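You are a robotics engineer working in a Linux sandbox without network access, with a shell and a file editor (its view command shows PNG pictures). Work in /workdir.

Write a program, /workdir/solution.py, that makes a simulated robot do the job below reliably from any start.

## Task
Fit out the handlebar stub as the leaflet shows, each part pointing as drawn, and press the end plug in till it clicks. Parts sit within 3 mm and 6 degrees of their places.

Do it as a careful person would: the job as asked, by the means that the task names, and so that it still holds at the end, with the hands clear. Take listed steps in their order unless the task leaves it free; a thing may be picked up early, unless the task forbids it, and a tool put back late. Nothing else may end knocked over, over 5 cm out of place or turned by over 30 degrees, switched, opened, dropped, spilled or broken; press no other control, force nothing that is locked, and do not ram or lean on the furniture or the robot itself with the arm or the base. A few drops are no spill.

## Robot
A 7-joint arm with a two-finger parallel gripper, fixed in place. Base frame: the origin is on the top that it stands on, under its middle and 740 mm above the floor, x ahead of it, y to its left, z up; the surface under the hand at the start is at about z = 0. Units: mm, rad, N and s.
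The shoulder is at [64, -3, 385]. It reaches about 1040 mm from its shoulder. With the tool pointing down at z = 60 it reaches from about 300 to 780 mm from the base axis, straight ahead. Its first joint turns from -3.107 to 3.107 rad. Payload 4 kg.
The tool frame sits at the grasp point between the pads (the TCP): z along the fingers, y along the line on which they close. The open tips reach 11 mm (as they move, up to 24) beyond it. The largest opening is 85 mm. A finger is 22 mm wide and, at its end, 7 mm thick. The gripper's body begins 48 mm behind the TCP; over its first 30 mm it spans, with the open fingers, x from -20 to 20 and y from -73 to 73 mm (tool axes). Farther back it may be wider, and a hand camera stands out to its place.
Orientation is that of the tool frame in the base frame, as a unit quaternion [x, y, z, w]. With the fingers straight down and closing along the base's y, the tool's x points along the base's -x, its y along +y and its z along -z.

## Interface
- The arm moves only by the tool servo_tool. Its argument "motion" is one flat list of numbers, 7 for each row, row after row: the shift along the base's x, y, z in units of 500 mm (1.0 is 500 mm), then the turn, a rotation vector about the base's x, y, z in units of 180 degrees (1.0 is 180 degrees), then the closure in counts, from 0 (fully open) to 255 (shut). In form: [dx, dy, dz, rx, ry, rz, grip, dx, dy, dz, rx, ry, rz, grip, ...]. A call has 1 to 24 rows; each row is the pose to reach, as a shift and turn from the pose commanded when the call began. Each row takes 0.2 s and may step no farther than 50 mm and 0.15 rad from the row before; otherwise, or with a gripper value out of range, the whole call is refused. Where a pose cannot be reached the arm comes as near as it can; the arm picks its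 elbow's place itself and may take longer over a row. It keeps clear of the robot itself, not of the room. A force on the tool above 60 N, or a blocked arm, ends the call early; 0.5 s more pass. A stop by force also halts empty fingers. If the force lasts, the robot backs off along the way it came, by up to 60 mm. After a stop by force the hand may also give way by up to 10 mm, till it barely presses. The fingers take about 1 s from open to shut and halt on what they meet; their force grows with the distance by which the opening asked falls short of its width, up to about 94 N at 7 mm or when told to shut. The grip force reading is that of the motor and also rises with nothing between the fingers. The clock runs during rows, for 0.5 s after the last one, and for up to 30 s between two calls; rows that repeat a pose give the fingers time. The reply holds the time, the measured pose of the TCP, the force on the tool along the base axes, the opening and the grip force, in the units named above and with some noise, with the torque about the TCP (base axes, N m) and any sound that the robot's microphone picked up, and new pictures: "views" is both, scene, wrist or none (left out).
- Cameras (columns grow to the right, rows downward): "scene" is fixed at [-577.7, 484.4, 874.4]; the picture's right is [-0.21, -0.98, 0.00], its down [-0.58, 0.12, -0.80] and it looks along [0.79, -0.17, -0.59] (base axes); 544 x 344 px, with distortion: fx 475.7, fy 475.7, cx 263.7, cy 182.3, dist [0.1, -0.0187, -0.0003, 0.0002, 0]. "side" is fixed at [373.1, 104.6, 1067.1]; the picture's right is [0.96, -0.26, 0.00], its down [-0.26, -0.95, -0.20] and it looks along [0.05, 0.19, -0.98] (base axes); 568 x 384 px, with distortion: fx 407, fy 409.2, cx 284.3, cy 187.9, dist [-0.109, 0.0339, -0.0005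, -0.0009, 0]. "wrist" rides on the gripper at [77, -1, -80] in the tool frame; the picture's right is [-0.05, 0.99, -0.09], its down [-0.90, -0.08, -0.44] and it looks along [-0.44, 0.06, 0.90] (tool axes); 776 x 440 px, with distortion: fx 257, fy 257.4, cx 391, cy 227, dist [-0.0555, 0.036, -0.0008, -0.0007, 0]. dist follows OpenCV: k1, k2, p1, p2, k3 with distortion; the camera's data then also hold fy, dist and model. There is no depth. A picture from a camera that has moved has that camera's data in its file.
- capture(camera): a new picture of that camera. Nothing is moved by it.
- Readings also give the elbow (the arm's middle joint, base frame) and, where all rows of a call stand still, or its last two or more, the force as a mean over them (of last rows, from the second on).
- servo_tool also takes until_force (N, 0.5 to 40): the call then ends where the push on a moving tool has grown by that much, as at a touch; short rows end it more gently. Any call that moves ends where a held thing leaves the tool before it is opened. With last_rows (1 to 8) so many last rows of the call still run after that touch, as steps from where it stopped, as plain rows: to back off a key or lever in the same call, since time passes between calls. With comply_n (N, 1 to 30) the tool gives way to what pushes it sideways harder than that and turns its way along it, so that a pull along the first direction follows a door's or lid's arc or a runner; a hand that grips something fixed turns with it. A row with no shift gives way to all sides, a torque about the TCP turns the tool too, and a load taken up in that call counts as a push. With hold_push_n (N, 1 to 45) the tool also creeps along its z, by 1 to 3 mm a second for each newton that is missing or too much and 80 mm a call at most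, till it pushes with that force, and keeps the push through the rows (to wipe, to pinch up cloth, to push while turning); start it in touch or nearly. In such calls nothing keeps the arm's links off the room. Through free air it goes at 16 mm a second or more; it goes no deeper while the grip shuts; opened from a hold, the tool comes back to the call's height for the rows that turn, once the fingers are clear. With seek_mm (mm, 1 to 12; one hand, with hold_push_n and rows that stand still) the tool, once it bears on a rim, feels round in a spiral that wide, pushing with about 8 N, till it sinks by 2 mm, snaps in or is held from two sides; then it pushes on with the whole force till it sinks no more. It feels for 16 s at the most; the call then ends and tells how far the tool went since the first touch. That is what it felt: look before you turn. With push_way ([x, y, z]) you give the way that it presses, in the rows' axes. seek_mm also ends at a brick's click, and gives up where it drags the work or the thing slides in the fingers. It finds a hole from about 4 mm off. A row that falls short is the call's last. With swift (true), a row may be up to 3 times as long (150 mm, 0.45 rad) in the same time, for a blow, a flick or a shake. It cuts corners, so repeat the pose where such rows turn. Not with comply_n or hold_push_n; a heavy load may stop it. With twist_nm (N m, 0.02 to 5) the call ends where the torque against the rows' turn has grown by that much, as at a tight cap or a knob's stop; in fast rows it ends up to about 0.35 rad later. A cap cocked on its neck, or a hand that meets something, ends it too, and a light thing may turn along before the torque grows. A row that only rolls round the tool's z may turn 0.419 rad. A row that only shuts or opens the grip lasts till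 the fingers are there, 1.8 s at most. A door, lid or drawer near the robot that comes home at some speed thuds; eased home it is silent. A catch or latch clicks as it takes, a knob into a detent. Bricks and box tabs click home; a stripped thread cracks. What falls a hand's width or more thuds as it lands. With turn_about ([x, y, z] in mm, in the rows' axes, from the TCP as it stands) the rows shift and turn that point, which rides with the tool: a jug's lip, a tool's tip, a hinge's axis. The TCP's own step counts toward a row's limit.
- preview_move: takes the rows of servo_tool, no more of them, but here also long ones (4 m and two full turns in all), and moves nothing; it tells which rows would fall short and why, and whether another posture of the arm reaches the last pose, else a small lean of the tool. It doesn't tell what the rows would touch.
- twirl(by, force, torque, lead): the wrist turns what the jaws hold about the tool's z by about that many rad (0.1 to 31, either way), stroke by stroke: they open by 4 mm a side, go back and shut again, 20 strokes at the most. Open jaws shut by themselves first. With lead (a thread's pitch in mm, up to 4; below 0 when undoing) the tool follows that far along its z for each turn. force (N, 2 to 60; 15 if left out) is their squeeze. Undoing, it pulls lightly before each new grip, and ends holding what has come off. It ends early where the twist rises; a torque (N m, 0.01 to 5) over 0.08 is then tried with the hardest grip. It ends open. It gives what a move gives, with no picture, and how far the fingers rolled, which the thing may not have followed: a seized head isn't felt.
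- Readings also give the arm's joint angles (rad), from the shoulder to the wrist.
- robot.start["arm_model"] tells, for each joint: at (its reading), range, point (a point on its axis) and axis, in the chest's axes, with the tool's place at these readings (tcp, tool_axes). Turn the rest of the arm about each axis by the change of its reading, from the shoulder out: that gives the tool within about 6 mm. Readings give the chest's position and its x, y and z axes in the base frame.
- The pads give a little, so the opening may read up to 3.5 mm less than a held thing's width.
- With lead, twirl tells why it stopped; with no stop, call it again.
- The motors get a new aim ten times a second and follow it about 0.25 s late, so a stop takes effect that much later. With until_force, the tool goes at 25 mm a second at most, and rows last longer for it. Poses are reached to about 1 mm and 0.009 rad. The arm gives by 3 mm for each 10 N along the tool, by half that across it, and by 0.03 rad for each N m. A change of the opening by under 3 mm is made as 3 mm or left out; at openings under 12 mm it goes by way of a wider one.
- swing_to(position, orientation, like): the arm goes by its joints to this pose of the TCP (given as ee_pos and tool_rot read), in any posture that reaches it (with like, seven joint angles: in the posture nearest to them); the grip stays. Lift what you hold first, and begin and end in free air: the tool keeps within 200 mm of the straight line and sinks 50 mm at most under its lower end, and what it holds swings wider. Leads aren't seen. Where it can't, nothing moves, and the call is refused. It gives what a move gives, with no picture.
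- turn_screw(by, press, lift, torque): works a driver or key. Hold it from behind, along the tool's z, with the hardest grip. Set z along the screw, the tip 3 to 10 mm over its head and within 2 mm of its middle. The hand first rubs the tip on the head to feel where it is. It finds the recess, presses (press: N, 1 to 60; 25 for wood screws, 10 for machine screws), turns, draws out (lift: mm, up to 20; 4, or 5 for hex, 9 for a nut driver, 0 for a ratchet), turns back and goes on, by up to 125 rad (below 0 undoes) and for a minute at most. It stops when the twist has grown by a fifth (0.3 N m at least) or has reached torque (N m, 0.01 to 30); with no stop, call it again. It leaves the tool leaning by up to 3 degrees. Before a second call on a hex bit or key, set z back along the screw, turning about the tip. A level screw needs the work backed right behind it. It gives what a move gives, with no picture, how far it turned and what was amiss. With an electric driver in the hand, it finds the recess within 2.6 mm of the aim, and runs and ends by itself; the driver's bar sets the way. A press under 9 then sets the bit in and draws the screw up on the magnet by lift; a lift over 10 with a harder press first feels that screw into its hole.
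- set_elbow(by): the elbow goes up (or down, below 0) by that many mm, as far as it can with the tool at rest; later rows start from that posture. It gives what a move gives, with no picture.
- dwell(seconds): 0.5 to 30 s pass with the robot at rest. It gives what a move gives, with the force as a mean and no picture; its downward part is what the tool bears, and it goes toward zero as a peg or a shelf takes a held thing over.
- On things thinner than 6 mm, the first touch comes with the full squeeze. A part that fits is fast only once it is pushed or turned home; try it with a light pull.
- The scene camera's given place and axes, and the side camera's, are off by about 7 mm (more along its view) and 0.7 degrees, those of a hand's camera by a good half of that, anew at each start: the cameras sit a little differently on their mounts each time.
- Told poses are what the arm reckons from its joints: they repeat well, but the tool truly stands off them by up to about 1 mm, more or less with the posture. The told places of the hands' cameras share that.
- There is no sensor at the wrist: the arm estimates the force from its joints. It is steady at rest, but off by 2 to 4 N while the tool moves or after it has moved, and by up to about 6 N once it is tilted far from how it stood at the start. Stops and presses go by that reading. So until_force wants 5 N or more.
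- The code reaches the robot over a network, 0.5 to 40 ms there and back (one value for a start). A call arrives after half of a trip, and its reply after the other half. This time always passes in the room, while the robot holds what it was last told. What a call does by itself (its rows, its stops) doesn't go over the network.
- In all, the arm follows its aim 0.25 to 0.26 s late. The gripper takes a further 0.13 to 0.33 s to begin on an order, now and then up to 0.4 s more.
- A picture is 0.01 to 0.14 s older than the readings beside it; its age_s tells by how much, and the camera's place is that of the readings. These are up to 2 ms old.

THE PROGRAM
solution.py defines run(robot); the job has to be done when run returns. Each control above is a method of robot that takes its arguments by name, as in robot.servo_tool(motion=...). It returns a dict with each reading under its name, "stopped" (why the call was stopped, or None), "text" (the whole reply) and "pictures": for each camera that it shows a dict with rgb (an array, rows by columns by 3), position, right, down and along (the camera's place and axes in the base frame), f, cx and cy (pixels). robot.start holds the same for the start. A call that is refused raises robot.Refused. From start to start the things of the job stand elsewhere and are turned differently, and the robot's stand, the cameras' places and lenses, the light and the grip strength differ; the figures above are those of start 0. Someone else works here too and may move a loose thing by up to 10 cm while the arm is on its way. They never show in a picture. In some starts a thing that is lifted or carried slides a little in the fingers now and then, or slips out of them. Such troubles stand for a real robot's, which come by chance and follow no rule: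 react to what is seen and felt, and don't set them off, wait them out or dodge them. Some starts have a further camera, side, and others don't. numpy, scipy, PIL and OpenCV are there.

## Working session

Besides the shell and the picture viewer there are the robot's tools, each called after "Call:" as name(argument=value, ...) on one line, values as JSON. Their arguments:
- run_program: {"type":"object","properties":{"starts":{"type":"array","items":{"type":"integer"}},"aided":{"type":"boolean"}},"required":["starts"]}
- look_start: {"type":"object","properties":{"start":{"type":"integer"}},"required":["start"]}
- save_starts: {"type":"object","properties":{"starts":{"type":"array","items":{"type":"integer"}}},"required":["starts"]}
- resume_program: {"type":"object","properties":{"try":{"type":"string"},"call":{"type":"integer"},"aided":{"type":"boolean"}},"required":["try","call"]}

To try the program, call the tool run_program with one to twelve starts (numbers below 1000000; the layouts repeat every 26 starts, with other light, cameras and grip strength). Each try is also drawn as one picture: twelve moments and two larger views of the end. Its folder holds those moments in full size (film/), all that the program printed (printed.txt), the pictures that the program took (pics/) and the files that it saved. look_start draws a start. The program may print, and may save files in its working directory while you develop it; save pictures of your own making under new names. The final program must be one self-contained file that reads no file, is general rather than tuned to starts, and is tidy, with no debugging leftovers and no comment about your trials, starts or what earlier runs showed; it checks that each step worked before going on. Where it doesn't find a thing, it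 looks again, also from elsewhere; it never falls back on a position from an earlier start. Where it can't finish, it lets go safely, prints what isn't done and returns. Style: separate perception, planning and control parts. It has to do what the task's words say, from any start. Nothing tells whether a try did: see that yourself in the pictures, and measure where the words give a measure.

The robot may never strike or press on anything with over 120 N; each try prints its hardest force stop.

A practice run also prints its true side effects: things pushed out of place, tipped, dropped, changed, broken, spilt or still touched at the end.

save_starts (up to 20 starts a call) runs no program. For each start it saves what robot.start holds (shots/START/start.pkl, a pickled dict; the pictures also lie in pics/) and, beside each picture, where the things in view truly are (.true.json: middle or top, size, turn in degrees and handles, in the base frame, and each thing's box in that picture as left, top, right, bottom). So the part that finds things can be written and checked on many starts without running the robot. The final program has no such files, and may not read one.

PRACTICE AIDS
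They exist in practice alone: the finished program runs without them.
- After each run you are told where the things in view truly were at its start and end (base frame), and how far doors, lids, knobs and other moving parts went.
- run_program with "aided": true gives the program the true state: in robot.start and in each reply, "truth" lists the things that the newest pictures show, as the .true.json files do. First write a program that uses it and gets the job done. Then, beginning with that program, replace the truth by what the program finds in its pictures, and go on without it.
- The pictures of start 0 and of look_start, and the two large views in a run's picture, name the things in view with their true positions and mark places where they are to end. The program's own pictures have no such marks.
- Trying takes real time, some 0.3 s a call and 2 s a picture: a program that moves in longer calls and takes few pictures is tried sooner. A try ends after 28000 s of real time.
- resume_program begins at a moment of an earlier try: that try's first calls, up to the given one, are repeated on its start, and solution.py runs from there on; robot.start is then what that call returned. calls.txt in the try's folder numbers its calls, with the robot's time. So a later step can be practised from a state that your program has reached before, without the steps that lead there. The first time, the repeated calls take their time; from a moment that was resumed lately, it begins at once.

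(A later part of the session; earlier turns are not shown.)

```bash
cd /workdir && cat src/h_plan.py
```

```text
# =============================================================================
# Planning
# =============================================================================

def tool_turn(yaw, lean=0.0):
    """The tool pointing down with its camera toward yaw; a lean lowers the camera."""
    return turn(Z * yaw) @ turn(Y * lean) @ np.diag([1.0, -1.0, -1.0])


class Kinematics:
    """The arm's postures with the elbow up."""

    def __init__(self, start):
        model = start["arm_model"]
        chest = Pose(np.transpose(start["chest axes"]), start["chest position"])
        self.known = np.array(model["at"])
        self.limits = np.array(model["range"])
        self.pivots, self.axes = chest(model["point"]), unit(model["axis"]) @ chest.R.T
        self.tool = chest @ Pose(Rotation.from_matrix(model["tool_axes"]).as_matrix().T, model["tcp"])
        self.stretched, pivots, axes = self.forward(np.zeros(7))
        self.senses = np.sign(axes[:, 1] + axes[:, 2])
        self.shoulder = np.append(pivots[0, :2], pivots[1, 2])
        self.sideways = pivots[5, 1] - pivots[0, 1]
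        self.upper, self.fore, self.hand = np.diff([*pivots[1::2, 2], self.stretched.p[2]])
        self.spans = (abs(self.upper + self.fore * np.exp(1j * (self.limits[3, 1] - 0.04))),
                      self.upper + self.fore - 11)

    def forward(self, joints):
        """The tool's pose, and each joint's pivot and axis."""
        moved, pivots, axes = Pose(), [], []
        for pivot, axis, angle in zip(self.pivots, self.axes, joints - self.known):
            pivots.append(moved(pivot))
            axes.append(moved.R @ axis)
            moved = moved @ Pose().turned(turn(axis * angle), pivot)
        return moved @ self.tool, np.array(pivots), np.array(axes)

    def wrist(self, tool):
        """The wrist's place from the shoulder."""
        return tool((0, 0, -self.hand)) - self.shoulder

    def reaches(self, tool):
        wrist = self.wrist(tool)
        return np.hypot(*wrist[:2]) > 150 and self.spans[0] < np.linalg.norm(wrist) < self.spans[1]

    def drawn_in(self, tool):
        """The tool's pose, drawn toward the robot as far as it takes to reach it."""
        wrist = self.wrist(tool)
        excess = np.hypot(*wrist[:2]) - np.sqrt((self.spans[1] - 1) ** 2 - wrist[2] ** 2)
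        return tool.shifted(-max(excess, 0) * heading(bearing(wrist)))

    def posture(self, tool, near=None):
        """Joint angles for a pose in reach, continuing those of a pose nearby."""
        wrist = self.wrist(tool)
        radius = np.hypot(*wrist[:2])
        out = np.sqrt(radius ** 2 - self.sideways ** 2)
        waist = bearing(wrist) - np.arcsin(self.sideways / radius)
        elbow = np.arccos(np.clip((out ** 2 + wrist[2] ** 2 - self.upper ** 2 - self.fore ** 2)
                                  / (2 * self.upper * self.fore), -1, 1))
        lift = np.arctan2(out, wrist[2]) - np.arctan2(
            self.fore * np.sin(elbow), self.upper + self.fore * np.cos(elbow))
        rest = (turn(Z * waist) @ turn(Y * (lift + elbow))).T @ tool.R @ self.stretched.R.T
        joints = self.senses * [waist, lift, 0, elbow, np.arctan2(rest[1, 2], rest[0, 2]),
                                angle_between(rest[:, 2], Z), np.arctan2(rest[2, 1], -rest[2, 0])]
        near = np.zeros(7) if near is None else near
        if abs(wrap(joints[4] - near[4])) > np.pi / 2 + abs(joints[5]):
            joints[4:] = joints[4] + np.pi, -joints[5], joints[6] + np.pi
        return near + wrap(joints - near)

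    def legs(self, joints, tool):
        """Poses and postures that lead from the joints to the tool's pose without sinking."""
        start = self.forward(joints)[0]
        end = np.clip(self.posture(tool), *(self.limits + (0.02, -0.02)).T)
        legs = []
        for share in np.linspace(0, 1, 2 + int(np.abs(end - joints).max()))[1:-1]:
            posture = joints + share * (end - joints)
            pose = self.forward(posture)[0]
            tilt = angle_between(pose.R[2], start.R[2] + share * (tool.R[2] - start.R[2]))
            height = start.toward(tool, share).p[2] + 80 * tilt
            legs.append((self.drawn_in(pose.shifted((height - pose.p[2]) * Z)), posture))
        return legs + [(tool, end)]

    def strain(self, joints):
        """Grows from 0 as joints come near their ends; over 1 they can't make up for it."""
        joints = joints.copy()
        if abs(joints[5]) < 0.25:
            joints[4], joints[6] = 0, joints[4] + joints[6]
        room = np.minimum(joints - self.limits[:, 0], self.limits[:, 1] - joints)
        return max(0, 0.7 - 2 * room[[4, 6]].min(), 1.2 - 6 * room[[0, 1, 5]].min())


# Looks at a place: the camera's side (degrees from the far one), how far out and how high.
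FIRST_LOOKS = ((150, 100, 400), (90, 60, 400))
SURVEY = ((150, 160, 345), (120, 15, 300), (90, 160, 345), (30, 160, 345), (0, 15, 300),
          (-30, 160, 345), (-90, 160, 345), (-120, 15, 300), (-150, 160, 345))
SEARCH = ((135, 70, 330), (45, 70, 330), (-45, 70, 330), (-135, 70, 330))
INSPECTION = ((150, 80, 305), (30, 80, 305), (-90, 80, 305))
STRAIGHT_DOWN = ((90, 0, 305), (-90, 0, 305), (0, 0, 305))


def viewpoints(kinematics, place, looks):
    """The tool's poses for those of the looks that the arm can take."""
    poses = []
    for side, out, height in looks:
        yaw = bearing(place - kinematics.shoulder) + side * DEG
        tool = Pose(tool_turn(yaw, -out / 16 * DEG), place + out * heading(yaw) + height * Z)
        poses.append(kinematics.drawn_in(tool))
    return [p for p in poses if kinematics.reaches(p) and kinematics.strain(kinematics.posture(p)) < 1]


LEANS = range(-55, 46, 5)


@dataclass(frozen=True, eq=False)
class Grasp:
    """The tool's pose in a part's frame. Grasps of one family mount a part alike."""

    tool: Pose
    width: float
    cost: float = 0.0
    family: tuple = ()


def pinching_pose(centre, width, depth, yaw, lean, spot=0):
    """The tool's pose with the centre at a spot of the pads' breadth at its height."""
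    side, slope = (1 if lean >= 0 else -1), max(np.tan(abs(lean)), 1e-6)
    far = max(-depth / slope, depth * slope - PAD_WIDTH / np.cos(lean))
    corner = centre - depth * Z - side * np.interp(spot, (-1, 1), (far, depth * slope)) * heading(yaw)
    rotation = tool_turn(yaw, lean)
    return Pose(rotation, corner - rotation @ (side * PAD_WIDTH / 2, 0, finger_reach(width)))


@lru_cache(16)
def grasps_of(kind, scale):
    """All grasps of an upright part, the best first."""
    found = [Grasp(pinching_pose(np.multiply(p.centre, scale), p.width * scale,
                                 (p.depth + 1.5) * scale - 1.5, yaw * DEG, lean * DEG, spot),
                   p.width * scale, p.cost + abs(lean - p.lean) / (50 if lean > 0 else 35) + abs(spot),
                   (p, lean, 0 if kind.round else yaw, spot))
             for p in kind.pinches for yaw in p.yaws for lean in LEANS for spot in p.spots]
    return sorted(found, key=lambda grasp: grasp.cost)


def fallen_grasps(kind, body):
    """All grasps of a part that lies on another face."""
    up, floor, found = body.pose.R[2], body.corners[:, 2].min(), []
    for centre, across, width in (w for solid in kind.shape.solids for w in solid.waists(up)):
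        if abs(across @ up) < 0.15 and 8 < width < 60:
            cost = np.linalg.norm(centre - kind.shape.middle) / 40
            centre, width = body.point(centre), width * body.scale
            for side, lean, spot in lattice((-90, 90), LEANS, (0, -0.5, 0.5)).reshape(-1, 3):
                tool = body.pose.inverse() @ pinching_pose(
                    centre, width, min(centre[2] - floor - 0.8, 8),
                    bearing(body.pose.R @ across) + side * DEG, lean * DEG, spot)
                if kind.reversible and tool.R[2, 2] > 0:
                    tool = kind.reversal(body.scale) @ tool
                found.append(Grasp(tool, width, cost + abs(lean) / 100 + abs(spot), (*centre, side, spot)))
    return found


def rough_grasps(body):
    """Grasps from all sides that are good enough to draw a body over the top."""
    floor = body.corners[:, 2].min()
    for spot, lean in lattice((0, -0.7, 0.7), sorted(LEANS[::2], key=abs)).reshape(-1, 2):
        for centre in [body.point(solid.ball[0]) for solid in body.shape.solids if solid.ball[1] > 12]:
            for yaw in ALL_YAWS:
                depth = min(centre[2] - floor - 0.8, 8)
                tool = pinching_pose(centre, 30, depth, yaw, lean * DEG, spot)
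                x, y, z = tool.local(body.skin).T
                between = y[(np.abs(x) < PAD_WIDTH / 2 + 1) & (z < finger_reach(30) + 1)]
                if len(between) and 8 < np.ptp(between) < 65:
                    tool = tool @ Pose(p=(between.min() + between.max()) / 2 * Y)
                    yield Grasp(body.pose.inverse() @ tool, np.ptp(between))


@dataclass(frozen=True)
class Release:
    """How a part is let go over the origin of a level top, and how it then comes to lie."""

    held: Pose
    lying: Pose
    cost: float


def best_release(kind, scale, grasp, hand):
    """The release that leaves a part most nearly upright after the shortest fall."""
    shape, away, best = kind.shape, -grasp.tool.R[:, 2], None
    middle, axis = shape.middle * scale, unit(np.cross(away, Z))
    pieces = [(middle - grasp.tool(piece.corners), distance) for spare in (0, 9)
              for piece, distance in hand.pieces(round(grasp.width + spare))]
    for tilt in np.arange(0, angle_between(away, Z) + DEG, 5 * DEG):
        held = turn(axis * tilt)
        height = max(shape.standing_height(held[2]) * scale + 0.3,
                     *[(arms @ held[2]).max() + distance for arms, distance in pieces])
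        fall = height - shape.standing_height(held[2]) * scale
        if best is None or best.cost > 0.3 + fall / 4:
            rest = max((shape.settled(*turn(axis * (tilt + doubt))[2].round(2)) for doubt in (0, 10 * DEG)),
                       key=kind.tilt) if tilt else Z
            rest = Z if rest[2] > 0.99 else rest
            low = shape.standing_height(rest) * scale + 0.3
            best = cheapest([best, Release(
                Pose(held, height * Z) @ Pose(p=-middle),
                Pose(turn_onto(held @ rest, Z) @ held, low * Z) @ Pose(p=-middle),
                0.3 * (tilt > 0) + fall / 4 + (height - low) / 12 + 4 * kind.tilt(rest))])
    return best


@dataclass(eq=False)
class Access:
    """A way for the hand to a body: poses from the grasp up to where the arm may swing."""

    body: Body
    grasp: Grasp
    opening: float
    poses: list
    cost: float
    blockers: list

    def stretch(self, start, end):
        """The poses on the way from one height of the tool to another."""
        x, y, z = np.transpose([pose.p for pose in self.poses])
        passed = sorted(z[(z - start) * (z - end) < 0], reverse=bool(end < start))
        return [Pose(self.poses[0].R, (np.interp(h, z, x), np.interp(h, z, y), h))
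                for h in (*passed, end)]

    def ending_at(self, tool):
        return replace(self, poses=[tool.shifted(pose.p - self.poses[0].p) for pose in self.poses])

    def passing(self, tool):
        on_way, = self.stretch(tool.p[2], tool.p[2])
        return self.ending_at(tool.shifted(self.poses[0].p - on_way.p))


Purpose = Enum("Purpose", "MOUNT SHIFT DRAG STRAIGHTEN")


@dataclass
class Move:
    """Which part to take next, how to take it and how to put it on the stub or the top."""

    purpose: Purpose
    part: Part
    picking: Access
    placing: Access

    @property
    def cost(self):
        return self.picking.cost + self.placing.cost


def cheapest(options):
    return min(filter(None, options), key=lambda option: option.cost, default=None)


class Planner:
    """Chooses grasps and ways for the hand in the scene as it stands. A tight planner
    keeps no margin from the things that aren't modelled."""

    BLOCKED = 4.0

    def __init__(self, scene, hand, kinematics, shunned=(), tight=False):
        self.scene, self.hand, self.kinematics, self.shunned = scene, hand, kinematics, shunned
        margin = ndimage.minimum_filter if tight else ndimage.maximum_filter
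        self.heights = margin(scene.relief.heights(scene.bodies()), 3)
        self.scale, self.swing_level = scene.stub.scale, scene.tube_top[2] + 70
        self.known_sites = {}

    def way_up(self, tool, body, straight, aside):
        """Poses from the tool's up to the swing level, or None if some are out of reach."""
        poses = [tool] + ([tool.shifted(aside + 50 * Z)] if aside.any() else [])
        rise = self.swing_level - min(body.corners[:, 2].min(), tool.p[2] - 22)
        high = tool.shifted(aside + rise * Z)
        if not self.kinematics.reaches(high):
            poses.append(tool.shifted(aside + straight * Z))
        poses.append(self.kinematics.drawn_in(high))
        return poses if all(map(self.kinematics.reaches, poses)) else None

    def arm_strain(self, poses):
        """The strain on the way down, and more than 1 if the forearm nears the stub."""
        joints, strain = None, 0
        for share in (0, 0.4, 0.7, 1):
            place = poses[-1].p + share * (poses[0].p - poses[-1].p)
            joints = self.kinematics.posture(Pose(poses[0].R, place), joints)
            strain = max(strain, self.kinematics.strain(joints))
        pivots = self.kinematics.forward(joints)[1]
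        forearm = Rod("white", pivots[3], pivots[5], 75)
        return strain + 2 * (forearm.distance(self.scene.tube_top) < 0)

    def over_relief(self, poses, opening):
        """Whether the hand stays above the top and what isn't modelled on it."""
        for shape, distance in self.hand.pieces(round(opening)):
            if poses[0](shape.corners)[:, 2].min() < self.scene.level + distance - 0.5:
                return False
            for pose in poses:
                points = pose(shape.skin(10))
                if (points[:, 2] < self.heights[self.scene.relief.index(points)]).any():
                    return False
        return True

    def clearance(self, poses, opening, body, carried=None):
        """The spare room between a body and the hand, with what it carries, on its way."""
        shifts = np.vstack([np.linspace(a.p, b.p, 2 + int(np.linalg.norm(b.p - a.p) / 7))
                            for a, b in zip(poses, poses[1:])]) - poses[0].p
        pieces = [(Body(shape, poses[0]), d) for shape, d in self.hand.pieces(round(opening))]
        room = 20.0
        for piece, distance in pieces + ([(carried, None)] if carried else []):
            corners = piece.corners
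            low, high = corners.min(0) + shifts.min(0) - 25, corners.max(0) + shifts.max(0) + 25
            points = body.skin[np.all((body.skin > low) & (body.skin < high), 1)]
            if len(points):
                if piece is carried:
                    distance = min(0, piece.shape.gap(piece.own(points)) - 4)
                passing = shifts[shifts[:, 2] <= points[:, 2].max() - low[2]]
                swept = piece.own((points - passing[:, None]).reshape(-1, 3))
                room = min(room, piece.shape.gap(swept) * piece.scale - distance)
        return room

    def access(self, part, body, grasp, on_stub=False, aslant=False):
        """The best way to a part's body in a grasp, or None. A leaning hand comes from
        above if it can, or rather along its fingers if it is to come aslant."""
        tool = body.pose @ grasp.tool
        if not self.kinematics.reaches(tool) or any(tool.distance(p, 100) < 40 for p in self.shunned):
            return None
        straight = self.scene.tube_top[2] + 30 - body.corners[:, 2].min() if on_stub else 60
        asides = [0 * Z] + ([] if on_stub or tool.R[2, 2] < -0.97 else [-50 * heading(bearing(tool.R[:, 2]))])
        for aside in asides[::-1] if aslant else asides:
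            poses = self.way_up(tool, body, straight, aside)
            strain = self.arm_strain(poses) if poses else 2
            if strain <= 1 and self.clearance([tool, tool], grasp.width + 4, body) > 0:
                found = None
                for spare in (9,) if on_stub else (18, 9):
                    option = Access(body, grasp, grasp.width + spare, poses,
                                    strain + 0.3 * aside.any() + 0.2 * (spare < 18), [])
                    found = cheapest([found, self.checked(option, part, on_stub)])
                    if found and found.cost < option.cost + 0.2 and not found.blockers:
                        break
                if found:
                    return found
        return None

    def checked(self, access, part, on_stub):
        """The access with the cost of tight places and of loose parts in its way, or None."""
        poses, opening, body = access.poses, access.opening, access.body
        if not self.over_relief(poses, opening) or self.clearance(poses, opening, body) < 0:
            return None
        tightest, blockers = 20, []
        for fixed in [self.scene.stub, *[p.body for p in self.scene.stack if p is not part], ROBOT_STAND]:
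            room = self.clearance(poses, opening, fixed, None if on_stub else body)
            if room < (0 if on_stub else 2):
                return None
            tightest = tightest if on_stub else min(tightest, room)
        for other in self.scene.loose:
            if other is not part:
                room = self.clearance(poses, opening, other.body, body)
                if room < 2.5 or (on_stub and body.distance(other.body.skin).min() < 3):
                    blockers.append(other)
                else:
                    tightest = min(tightest, room)
        return replace(access, blockers=blockers,
                       cost=access.cost + max(0, 10 - tightest) / 15 + self.BLOCKED * len(blockers))

    def picking(self, part, grasp):
        """The best way to a loose part, the grasp's own cost included."""
        body = part.body
        poses = [body.pose] + [body.pose @ part.kind.reversal(body.scale)] * part.kind.reversible
        way = cheapest(self.access(part, body.at(pose), grasp) for pose in poses
                       if (pose.R @ grasp.tool.R)[2, 2] < -0.4)
        return way and replace(way, cost=way.cost + grasp.cost)

    def mounting(self, part, grasp, yaws=None):
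        """The best way to bring a part down the stub. Where the hand has no room, the
        part slides the last bit."""
        seat, best = self.scene.seat(part), None
        for slide, cost in part.kind.slides:
            for yaw in yaws or (ALL_YAWS if part.kind.round else [0]):
                if best is None or best.cost > cost + 0.25:
                    body = seat.at(seat.pose @ Pose(turn(Z * yaw), slide * Z))
                    found = self.access(part, body, grasp, on_stub=True)
                    best = cheapest([best, found and replace(found, cost=found.cost + cost)])
        return best

    def mounting_grasps(self, part):
        """The grasps in which a part can be mounted, each with its way, the best first."""
        ways, found = {}, []
        for grasp in grasps_of(part.kind, self.scale):
            if all(grasp.cost < other.cost + way.cost + 0.5 for other, way in found):
                if grasp.family not in ways:
                    ways[grasp.family] = self.mounting(part, grasp)
                if ways[grasp.family]:
                    found.append((grasp, ways[grasp.family]))
        return sorted(found, key=lambda option: option[0].cost + option[1].cost)

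    def release(self, part, grasp):
        return best_release(part.kind, self.scale, grasp, self.hand)

    def righting_grasps(self, part, body):
        """The grasps of a fallen part, first those in which it can best be stood up."""
        return sorted((replace(grasp, cost=grasp.cost + self.release(part, grasp).cost)
                       for grasp in fallen_grasps(part.kind, body)), key=lambda grasp: grasp.cost)

    def handiness(self, part):
        """How free and easy to reach each place on the top is; 0 where there is no room."""
        scene, relief = self.scene, self.scene.relief
        free = np.isinf(self.heights)
        for body in scene.bodies(part) + [scene.seat(p) for p in scene.parts] + [ROBOT_STAND]:
            free[relief.index(body.skin)] = False
        radius = np.linalg.norm((relief.places - self.kinematics.shoulder)[..., :2], axis=2)
        room = relief.depth_in(free & relief.nearby)
        return (200 + np.minimum(room, 110 + room / 5) - np.abs(radius - 510) / 4) * (room > 35)

    def roomy_places(self, part):
        """Places on the top for a part, the handiest first, and one near where it is."""
        places, score = self.scene.relief.places, self.handiness(part)
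        peaks = (score == ndimage.maximum_filter(score, 11)) & (score > 0)
        near = (score - np.linalg.norm(places - part.body.middle, axis=2)).argmax()
        found = [*places[peaks][np.argsort(-score[peaks])[:5]], places.reshape(-1, 3)[near]]
        return [(x, y, self.scene.level) for x, y, _ in found]

    def sites(self, part, lying):
        """Level frames on the top for a part that will lie so, each with the cost of
        taking it from there as the next move needs, the best first."""
        body, wanted, found = part.body.at(lying), {}, []
        upright = part.kind.stands(lying)
        for grasp in ([g for g, _ in self.mounting_grasps(part)] if upright
                      else self.righting_grasps(part, body)):
            wanted.setdefault(grasp.family, grasp)
        for rank, place in enumerate(self.roomy_places(part)):
            frames = [Pose(turn(Z * yaw), place) for yaw in ALL_YAWS[::2]]
            ways = [cheapest(self.access(part, body.at(frame @ lying), grasp)
                             for grasp in list(wanted.values())[:3]) for frame in frames]
            ways = [cheapest(ways)] * len(ways) if part.kind.round and upright else ways
            found += [((way.cost if way else self.BLOCKED) + rank / 10, frame)
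                      for way, frame in zip(ways, frames)]
        return sorted(found, key=lambda option: option[0])

    def track_is_free(self, part, picking, end):
        """Whether a part that was taken so can go just over the top to the tool's end pose."""
        kinematics, relief, start = self.kinematics, self.scene.relief, picking.poses[0]
        joints, width = kinematics.posture(start, kinematics.posture(picking.poses[-1])), picking.grasp.width
        for i, share in enumerate(np.linspace(0, 1, 2 + int(start.distance(end, 100) / 15))[1:]):
            tool = start.toward(end, share)
            body, joints = part.body.at(tool @ picking.grasp.tool.inverse()), kinematics.posture(tool, joints)
            if (not kinematics.reaches(tool) or kinematics.strain(joints) > 0.7
                    or not self.over_relief([tool], width)
                    or i > 1 and np.isfinite(self.heights[relief.index(body.skin)]).any()
                    or any(self.clearance([tool, tool], width, other, body) < min(2 * i, 5)
                           for other in self.scene.bodies(part) + [ROBOT_STAND])):
                return False
        return True

    def setting_down(self, part, grasp, drawn_from=None):
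        """The best way to put a held part on the top, or None. A part that is drawn from
        where it was taken needs a free track."""
        release, best = self.release(part, grasp), None
        key = (part, *release.lying.R.round(1).ravel())
        if key not in self.known_sites:
            self.known_sites[key] = self.sites(part, release.lying)
        for cost, frame in self.known_sites[key]:
            body = part.body.at(frame @ release.held)
            if cost < (best.cost if best else 2 if drawn_from else np.inf) and body.distance_moved(part.body) > 25:
                way = self.access(part, body, grasp, aslant=not part.kind.stands(release.held))
                if way and not way.blockers and (not drawn_from or self.track_is_free(part, drawn_from, way.poses[0])):
                    best = cheapest([best, replace(way, cost=way.cost + cost)])
        return best

    def shifting(self, part, waiting=()):
        """A move that brings a part to a better place or stands it up, or first shifts
        one that is in its way."""
        pickings = []
        for grasp in (grasps_of(part.kind, self.scale) if part.upright
                      else self.righting_grasps(part, part.body)):
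            if sum(way.cost < grasp.cost + 0.2 for way in pickings) < 6:
                way = self.picking(part, grasp)
                if way and not set(way.blockers) & set(waiting):
                    pickings.append(way)
        pickings.sort(key=lambda way: way.cost)
        free, best = [way for way in pickings if not way.blockers][:8], None
        for purpose in [Purpose.DRAG] * bool(part.upright) + [Purpose.SHIFT]:
            moves = (Move(purpose, part, way, self.setting_down(part, way.grasp, purpose is Purpose.DRAG and way))
                     for way in free)
            best = best or cheapest(move for move in moves if move.placing)
        for blocker in dict.fromkeys(p for way in pickings for p in way.blockers):
            best = best or self.shifting(blocker, (*waiting, part))
        return best or self.dragging(part)

    def dragging(self, part):
        """A move that draws a part out of a spot where it can't be taken, or None."""
        body = part.body
        shifts = np.array([0 * Z] + [far * heading(yaw) for far in (60, 120) for yaw in ALL_YAWS[::2]])
        scores = self.handiness(part)[self.scene.relief.index(body.middle + shifts)]
        shifts = [shifts[i] for i in np.argsort(-scores) if scores[i] > scores[0] + 10]
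        for picking in (self.access(part, body, grasp) for grasp in rough_grasps(body) if shifts):
            for shift in shifts if picking and not picking.blockers else ():
                placing = self.access(part, body.at(body.pose.shifted(shift)), picking.grasp)
                if placing and not placing.blockers and self.track_is_free(part, picking, placing.poses[0]):
                    return Move(Purpose.DRAG, part, picking, placing)
        return None

    def straightening(self, part):
        """A move that turns a fitted part toward its seat and brings it down, or None."""
        yaw = self.scene.yaw_on_stub(part.body)
        yaw -= 0 if part.kind.round else np.clip(yaw, -40 * DEG, 40 * DEG)
        for grasp in grasps_of(part.kind, self.scale):
            picking = self.access(part, part.body, grasp, on_stub=True)
            placing = picking and self.mounting(part, grasp, [yaw])
            if placing and not picking.blockers + placing.blockers:
                return Move(Purpose.STRAIGHTEN, part, picking, placing)
        return None

    def next_move(self, parts):
        """The move that brings one of these like parts nearer to being fitted, or None."""
        options, best = self.mounting_grasps(parts[0]), None
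        if not options:
            return None
        if options[0][1].blockers:
            return self.shifting(options[0][1].blockers[0])
        for grasp, placing in options:
            for part in parts:
                if part.upright and not placing.blockers and (not best or grasp.cost + placing.cost < best.cost):
                    picking = self.picking(part, grasp)
                    if picking and not picking.blockers:
                        best = cheapest([best, Move(Purpose.MOUNT, part, picking, placing)])
        for part in parts:
            best = best or self.shifting(part)
        return best
```

```bash
cd /workdir && cat src/f_scene.py src/z_debug.py dev/x_drop.py; cat dev/lg.sh; cat dev/sm.py
```

```text
# =============================================================================
# Perception: the scene
# =============================================================================

ALL_YAWS = np.arange(0, 360, 15) * DEG
ALL_DIRECTIONS = [np.sqrt(1 - z * z) * heading(2.4 * i) + z * Z
                  for i, z in enumerate(np.linspace(-0.97, 0.97, 36))]


def find_stub(views, near):
    """The stub as the hand's camera shows it round a place, or None."""
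    calibrate_on_fingers(views)
    found = []
    for foot in [near, *spot_stub_feet(views)[:4]]:
        if np.linalg.norm(foot - near) < 350 and any(v.shows(foot[None])[0] for v in views):
            search = Search(STUB, 1.0, views, Palette(views, foot))
            for guess in search.guesses([foot], 0, [np.eye(3)], ALL_YAWS)[:2]:
                stub = refine(guess, views, (10, 10, 5, 0, 0, 0.2), (5, 3, 2, 1.5))
                found.append((search.merit(stub), stub))
    merit, stub = max(found, key=lambda result: result[0], default=(0, None))
    return stub if merit > 0.25 else None


@dataclass(eq=False)
class Part:
    """One of the leaflet's parts. It has no body while its place isn't known."""

    kind: Kind
    body: Body = None

    @property
    def upright(self):
        return self.kind.stands(self.body.pose)


@dataclass(frozen=True)
class Play:
    """How far a part may be off along and round three axes, as a rule and after a jolt,
    and the blurs with which it is fitted as a rule."""

    usual: tuple
    jolt: tuple
    blurs: tuple = (3, 2, 1.2, 0.8)


STANDING = Play((1.5, 1.5, 0.3, 0, 0, 2 * DEG), (10, 10, 0, 0, 0, 0.2))
LYING = Play((1.5, 1.5, 0.4, DEG, DEG, 2 * DEG), (10, 10, 0, 0, 0, 0.2))
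IN_HAND = Play((0.1,) * 3 + (0.1 * DEG,) * 3, (7, 0, 7, 0.15, 0.15, 0.15), (1.2, 0.8))
ON_STUB = Play((0.2, 0.2, 0.15, 0.3 * DEG, 0.3 * DEG, 2 * DEG), (0, 0, 12, 0, 0, 0.25))


class Scene:
    """The stub, the parts and the room round them. The stack holds the fitted parts."""

    def __init__(self, stub, views):
        calibrate_on_fingers(views)
        self.palette = Palette(views, stub.pose.p)
        search = Search(STUB, 1.0, views[::2], self.palette)
        guesses = search.guesses([stub.middle], 0, [np.eye(3)], ALL_YAWS)
        self.stub, = calibrate((guesses or [stub])[:1], views, (5, 3, 2, 1.5, 1))
        self.relief = Relief(self.stub.pose.p)
        self.parts, self.stack = [Part(kind) for kind in LEAFLET_ORDER], []
        self.lost_at, self.clutter = [], np.zeros_like(self.relief.nearby)
        self.find_missing(views)
        found = [p for p in self.loose if p.body.axis[2] > 0.999]
        self.stub, *bodies = calibrate([self.stub] + [p.body for p in found], views, (1.5, 1, 0.7))
        for part, body in zip(found, bodies):
            part.body = body

    @property
    def level(self):
        return self.stub.pose.p[2]

    @property
    def tube_top(self):
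        return self.stub.point(TUBE_TOP * Z)

    @property
    def missing(self):
        return [part for part in self.parts if part.body is None]

    @property
    def loose(self):
        return [part for part in self.parts if part.body and part not in self.stack]

    @property
    def due(self):
        """The parts that may go on next."""
        return [part for part in self.parts
                if part not in self.stack and part.kind is LEAFLET_ORDER[len(self.stack)]]

    def bodies(self, but=None):
        return [self.stub] + [p.body for p in self.parts if p.body and p is not but]

    def seat(self, part):
        """The part's body as the leaflet draws it."""
        step = (self.stack.index(part) if part in self.stack
                else LEAFLET_ORDER.index(part.kind, len(self.stack)))
        below = sum(kind.height for kind in LEAFLET_ORDER[:step])
        height = TUBE_TOP if part.kind is PLUG else COLLAR_TOP + below
        return Body(part.kind.shape, Pose(self.stub.pose.R, self.stub.point(height * Z)),
                    self.stub.scale)

    def off_tube(self, body):
        """How far the tube's end is from the line of a part's bore."""
        return np.hypot(*body.pose.local(self.tube_top)[:2])

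    def on_tube(self, body):
        return self.off_tube(body) < 6 and body.corners[:, 2].min() < self.tube_top[2] - 3.5

    def yaw_on_stub(self, body):
        return bearing(body.pose.R[:, 0] @ self.stub.pose.R)

    def sits_well(self, part):
        """Whether a fitted part points as drawn and is down. A plug is down at its click."""
        down = part.kind is PLUG or part.body.pose.p[2] < self.seat(part).pose.p[2] + 4
        return down and (part.kind.round or abs(self.yaw_on_stub(part.body)) < part.kind.slack * DEG)

    def search_for(self, part, views, alone=True):
        return Search(part.kind.shape, self.stub.scale, views, self.palette, self.bodies(part), alone)

    def sight(self, part, body, views):
        """How many times over the views show a body of the part."""
        return sum(view.shows(body.skin, self.bodies(part)).mean() for view in views)

    def locate(self, part, views):
        """The part's body on the top, or None. It is looked for upright, then fallen, then
        leaning on something; the less likely a pose is, the more merit it has to show."""
        search, allowed = self.search_for(part, views), self.relief.top & ~self.clutter
        seeds, best, score = search.seeds(self.relief.places + 8 * Z, allowed, 6), None, 0
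        for ups, count, leeway, doubt, enough in (
                ([Z], 4, (5, 5, 0, 0, 0, 0.2), 0, 1),
                (part.kind.fallen, 8, (5, 5, 0.3, 0.05, 0.05, 0.2), 0.05, 0.42),
                (ALL_DIRECTIONS, 16, (5, 5, 2, 0.2, 0.2, 0.2), 0.09, 0.33)):
            rests = [turn_onto(unit(up), Z) for up in ups]
            for guess in search.guesses(seeds[:1 + 24 // len(ups)], self.level, rests, ALL_YAWS, 3)[:count]:
                body = refine(guess, views, leeway, (4, 2.5, 1.5, 1), search.known)
                merit = search.merit(body) - doubt
                if merit > score and allowed[self.relief.index(body.middle)] and self.sight(part, body, views) > 1.4:
                    best, score = body, merit
            if score > enough:
                return best
        return None

    def locate_on_stub(self, part, views):
        """The body of the part that went on last, at any height and turn, or None."""
        search, seat = self.search_for(part, views, alone=False), self.seat(part)
        guesses = [seat.at(seat.pose @ Pose(turn(Z * yaw), rise * Z))
                   for rise in np.arange(0, self.tube_top[2] - seat.pose.p[2] + 1, 8)
                   for yaw in ([0] if part.kind.round else ALL_YAWS)]
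        return search.best([refine(guess, views, (0.2, 0.2, 1, 0.005, 0.005, 0.2), (4, 2.5, 1.5, 1),
                                   search.known, guess.pose)
                            for guess in sorted(guesses, key=search.colour_share)[-4:]], 0.33)

    def find_missing(self, views):
        """Looks for the parts that are missing, and for those that seem to have moved."""
        for view in views:
            self.relief.carve(view, self.palette)
        moved = [part for part in self.loose if self.sight(part, part.body, views) > 1.5
                 and support(part.body, views, self.bodies(part)) < 0.35]
        plainest_last = BAR_END, RING, GRIP, SHIFTER, BELL, PLUG, LEVER
        for part in sorted(self.missing + moved, key=lambda p: plainest_last.index(p.kind)):
            part.body = self.locate(part, views) or part.body
        if not self.missing:
            self.clutter = np.isfinite(self.relief.heights(self.bodies()))

    def forget(self, part):
        self.lost_at.append(np.append(part.body.middle[:2], self.level))
        part.body = None

    def watch(self, view):
        """Forgets the loose parts in whose place the view shows the bare top."""
        for part in self.loose:
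            inside, others = part.body.point(part.kind.shape.filling[::7]), self.bodies(part)
            seen = view.shows(inside, others)
            bare = sample(self.palette.read(view)[1], view.project(inside[seen]))
            if seen.mean() > 0.5 and bare.mean() > 0.6 and support(part.body, [view], others) < 0.3:
                self.forget(part)

    def follow(self, part, views, play, frame=None, earlier=()):
        """Fits a part anew, also to the earlier views unless it has had a jolt since.
        Tells whether the views bear it out, as far as they show it."""
        others = self.bodies(part)
        frame = frame or Pose(p=part.body.pose.p if part in self.stack else part.body.middle)
        if self.sight(part, part.body, views) < 0.25:
            return True
        body = refine(part.body, [*earlier, *views], play.usual, play.blurs, others, frame)
        nudges = [0 * np.array(play.jolt)] + [sign * n for n in np.diag(play.jolt) if n.any() for sign in (-1, 1)]
        starts = [frame @ Pose(turn(n[3:]), n[:3]) @ frame.inverse() @ part.body.pose for n in nudges]
        bodies = [body] + [refine(body.at(start), views, np.maximum(np.divide(play.jolt, 4.5), play.usual),
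                                  (8, 5, 3, 2, 1.2, 0.8), others, frame) for start in starts]
        supports = [support(b, views, others) - 0.15 * (b is not body) for b in bodies]
        found = max(supports) > 0.27
        if found:
            part.body = bodies[np.argmax(supports)]
        return found

    def check_stack(self, views):
        """Fits the parts on the stub anew. Forgets the last one if it isn't there."""
        last = self.stack[-1]
        for part in self.stack[:-1]:
            if not part.kind.round:
                self.follow(part, views, ON_STUB)
        self.follow(last, views, ON_STUB)
        body = (self.search_for(last, views, alone=False).best([last.body], 0.25)
                or self.locate_on_stub(last, views))
        if body:
            last.body = body
        else:
            self.forget(self.stack.pop())

    def tube_offset(self, view):
        """How far the tube's end seems to stand off its place from the arm's posture."""
        end = replace(self.stub, shape=TUBE_END)
        seen = refine(end, [view], (0.3, 0.3, 0.12, 0, 0, 0), (2.5, 1.5, 1), self.bodies()[1:])
        return seen.pose.p - end.pose.p


# ---- dev only ----
import pickle as _pk, time as _tm, traceback as _tb
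_LOG=[]; _REC=[]
_LIVE=[]
def _log(*a):
    _LOG.append(' '.join(str(x) for x in a))
    if _LIVE: _LIVE[0].write(_LOG[-1]+'\n'); _LIVE[0].flush()
def _r(x,n=1): return np.round(np.asarray(x,float),n).tolist()
class _Proxy:
    def __init__(s,robot):
        s._r=robot; s.Refused=robot.Refused; s.start=robot.start; _REC.append(('start',{},s._strip(robot.start))); s.n=0
    def _strip(s,r):
        r=dict(r); r['pictures']={k:dict(p,rgb=cv2.imencode('.png',np.ascontiguousarray(p['rgb']),[cv2.IMWRITE_PNG_COMPRESSION,1])[1]) for k,p in r.get('pictures',{}).items()}; return r
    def __getattr__(s,name):
        def f(**k):
            try: r=getattr(s._r,name)(**k)
            except s.Refused as e: _REC.append((name,k,str(e))); _log('      REFUSED',name,e); raise
            s.n+=1
            _REC.append((name,k,s._strip(r)))
            o={a:b for a,b in k.items() if a not in('motion','views','position','orientation','like','push_way')}
            m=k.get('motion'); st=r['stopped']
            _log(f"      #{s.n} {r['time_s']:.0f}s {name[:5]}",(f"{len(m)//7}r {_r(np.array(m[-7:-4])*500)}" if m else ''),*o.values(),'->',_r(r['ee_pos']),'F',_r(r['wrist_force'],0),'w',r['grip_width'],r['grip_force'],'PIC' if r.get('pictures') else '',r.get('heard',''),('touch' if 'as much as was asked' in st else st) if st else '','SHORT' if 'reach' in r['text'] else '',r.get('the tool went since the first touch',''))
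            return r
        return f
def _wrap(cls,name,before=None,after=None):
    g=getattr(cls,name)
    def f(self,*a,**k):
        c=before(self,*a,**k) if before else None
        t=_tm.process_time(); r=g(self,*a,**k)
        if after: after(self,r,c,_tm.process_time()-t,*a,**k)
        return r
    setattr(cls,name,f)
def _b(b): return None if b is None else f"{_r(b.pose.p)} yaw {bearing(b.pose.R[:,0])/DEG:.1f} up {_r(b.pose.R[2],2)}"
def _acc(a):
    g=a.grasp; f=g.family; R=a.poses[0].R
    d=((f[0].centre,)+f[1:]) if f and isinstance(f[0],Pinch) else f"{_r(g.tool((0,0,14)),0)} w{g.width:.0f} lean {np.arccos(min(1,-R[2,2]))/DEG*np.sign(-R[2,0]):.0f}"
    return f"[{d} open {a.opening:.0f} n{len(a.poses)} c{a.cost:.2f} at {_r(a.body.pose.p,0)} tilt {np.arccos(np.clip(a.body.axis[2],-1,1))/DEG:.0f}]"
def _err(part,b):
    T=[t for t in next((r[2]['truth'] for r in _REC[::-1] if not isinstance(r[2],str) and r[2].get('truth')),[]) if t['name'].endswith(part.kind.name)]
    if not T or b is None: return ''
    c=(b.corners.min(0)+b.corners.max(0))/2; t=min(T,key=lambda t:np.linalg.norm(t['centre']-c))
    return f" | err {_r(c-t['centre'])} yaw {0 if part.kind.round else wrap(bearing(b.pose.R[:,0])-t['yaw']*DEG)/DEG:.1f} tilt {np.arccos(np.clip(b.axis[2],-1,1))/DEG:.0f}/{t.get('tilt')}"
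def _sh(self,r,b0,t,part,views,play,frame=None,**k):
    known=self.bodies(part); b=part.body; d,s=b0.pose.gap(b.pose); R=frame.R if frame else np.eye(3)
    _log('    follow',{STANDING:'top',LYING:'lying',IN_HAND:'hand',ON_STUB:'stub'}[play],part.kind.name,'' if r else 'LOST','d',_r(d@R),'rot',_r(s@R/DEG),f'sup {support(b0,views,known):.2f}>{support(b,views,known):.2f}',
         f"off {b.pose.p[2]-self.seat(part).pose.p[2]:.1f} {self.yaw_on_stub(b)/DEG:.1f} merit {self.search_for(part,views,False).merit(b):.2f}" if play is ON_STUB else '',_err(part,b))
def _mv(s,r,c,t,p): _log('PLAN',*((r.part.kind.name,{'MOUNT':'stub','STRAIGHTEN':'stub'}.get(r.purpose.name,r.purpose.name),_acc(r.picking),_acc(r.placing)) if r else ['NONE']),f'{t:.1f}s')
_wrap(Scene,'follow',lambda s,p,*a,**k:p.body,_sh)
_wrap(Scene,'tube_offset',None,lambda s,r,c,t,*a:_log('    tube',_r(r,2)))
_wrap(Scene,'forget',lambda s,p:_log('    forget',p.kind.name))
_wrap(Scene,'locate',None,lambda s,r,c,t,p,v,*a:_log('    locate',p.kind.name,_b(r),r and round(s.search_for(p,v).merit(r),2),f'{t:.1f}s',_err(p,r)))
_wrap(Scene,'locate_on_stub',None,lambda s,r,c,t,p,v,*a:_log('    locate on stub',p.kind.name,_b(r),f'{t:.1f}s',_err(p,r)))
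_wrap(Scene,'__init__',None,lambda s,r,c,t,st,v:_log('scene',_b(s.stub),round(s.stub.scale,3),'top',_r(s.tube_top[2]),'mount',_r(v[0].mount.error[:3]),f'{t:.0f}s'))
_wrap(Planner,'next_move',None,_mv)
_wrap(Planner,'straightening',lambda s,p:_log('STRAIGHTEN',p.kind.name),_mv)
_wrap(Job,'line_up',None,lambda s,r,c,t,*a:_log('    rim',_r(r),'end',_r(s.way.poses[0].p)))
_wrap(Job,'set_down',lambda s,w:_log('    set_down',w and _acc(w)))
_print=print
def print(*a): _log('!!',*a)
_run=run
def run(robot):
    import resource
    _LIVE.append(open('log.txt','w'))
    try: _run(_Proxy(robot))
    except Exception: print(_tb.format_exc()[-900:])
    finally: _log('MB',resource.getrusage(0).ru_maxrss//1000,'cpu',round(_tm.process_time())); _pk.dump(_REC,open('rec.pkl','wb'))

_job_survey=Job.survey
def _survey(self):
    _job_survey(self); sc,arm=self.scene,self.arm; rng=np.random.default_rng(int(abs(sc.stub.pose.p[0]*100)))
    for part in [sc.parts[i] for i in DROP]:
        try:
            self.look_for([part]); mv=self.planner().shifting(part)
            if not mv or mv.part is not part: continue
            self.take(mv); self.withdraw()
            p=mv.placing.body.middle; p[2]=sc.level+np.linalg.norm(mv.picking.grasp.tool.local(part.kind.shape.corners),axis=1).max()*0.9+25
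            R=arm.pose.R; T=mv.placing.poses[-1]; R=T.R; p[:2]=self.planner().roomy_places(part)[0][:2]; T=Pose(R,(p[0],p[1],T.p[2])); arm.swing(T)
            R=turn(R[:,0]*rng.choice([-1,1])*rng.uniform(0.6,0.8))@R
            arm.move([Pose(R,T.p),Pose(R,p+15*Z)]); self.track_held(); self.hold=None; _log('!! DROP',part.kind.name.split()[-1]); arm.spread(70); sc.forget(part); arm.move([Pose(R,T.p),T])
            self.look_for([part])
        except Setback as e:
            print(e); self.stand_down()
Job.survey=_survey
#!/bin/bash
# lg.sh start : compact log of the newest run on that start
d=$(ls -d /workdir/runs/*_start$1 2>/dev/null | tail -1); [ -d /workdir/runs/$1 ] && d=/workdir/runs/$1
sed 's/  */ /g; s/\.0\([],]\)/\1/g; s/, /,/g' $d/log.txt
"""sm.py run... : one-paragraph summary per try"""
import sys,re,glob,os
for r in sys.argv[1:]:
  for d in (sorted(glob.glob(f'/workdir/runs/*_start{r}'))[-1:] if r.isdigit() else sorted(glob.glob(f'/workdir/runs/{r}*'),key=lambda d:int(d.split('start')[1]))):
    out=[]; last={}
    for l in open(d+'/log.txt'):
        l=l.strip()
        if l.startswith('PLAN'):
            m=re.match(r'PLAN (?:\w+ )?(\w+) (stub|SHIFT|DRAG) \[(?:\(\(.*?\), (-?\d+))?',l); out.append((m[1]+{'SHIFT':'>','DRAG':' DRAG ','stub':':'}[m[2]]+(m[3] or 'tip')) if m else 'NOPLAN')
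        elif l.startswith('!!'): out.append('!'+' '.join(l[3:].split(': ')[-1].split()[:3]).replace('it ',''))
        elif l.startswith('MB'): out.append(l)
        elif l.startswith('STRAI'): out.append('STRAIGHTEN')
        elif 'REFUSED' in l: out.append('REF')
        elif l.startswith('locate') and 'None' in l: out.append('none')
        elif l.startswith('#'):
            for k in('thud','snap'):
                if k in l: out.append(k)
            if re.search(r'3r \[0.0, 0.0, 0.0\] \d+ 4 ',l.replace('-0.0','0.0')): out.append('seek')
        elif l.startswith('follow stub'):
            m=re.search(r'stub (?:\w+ )?(\w+) +(LOST)? d.*off (\S+) (\S+) merit (\S+)(.*yaw (\S+))?',l); last[m[1]]=f"{m[3]}/{m[4]}"+(f"({m[7]})" if m[7] and m[7]!='0.0' else '')+f"/{m[5]}"+(m[2] or '')
    print(os.path.basename(d),', '.join(out[:60]),'|',' '.join(f'{k} {v}' for k,v in last.items()))
```

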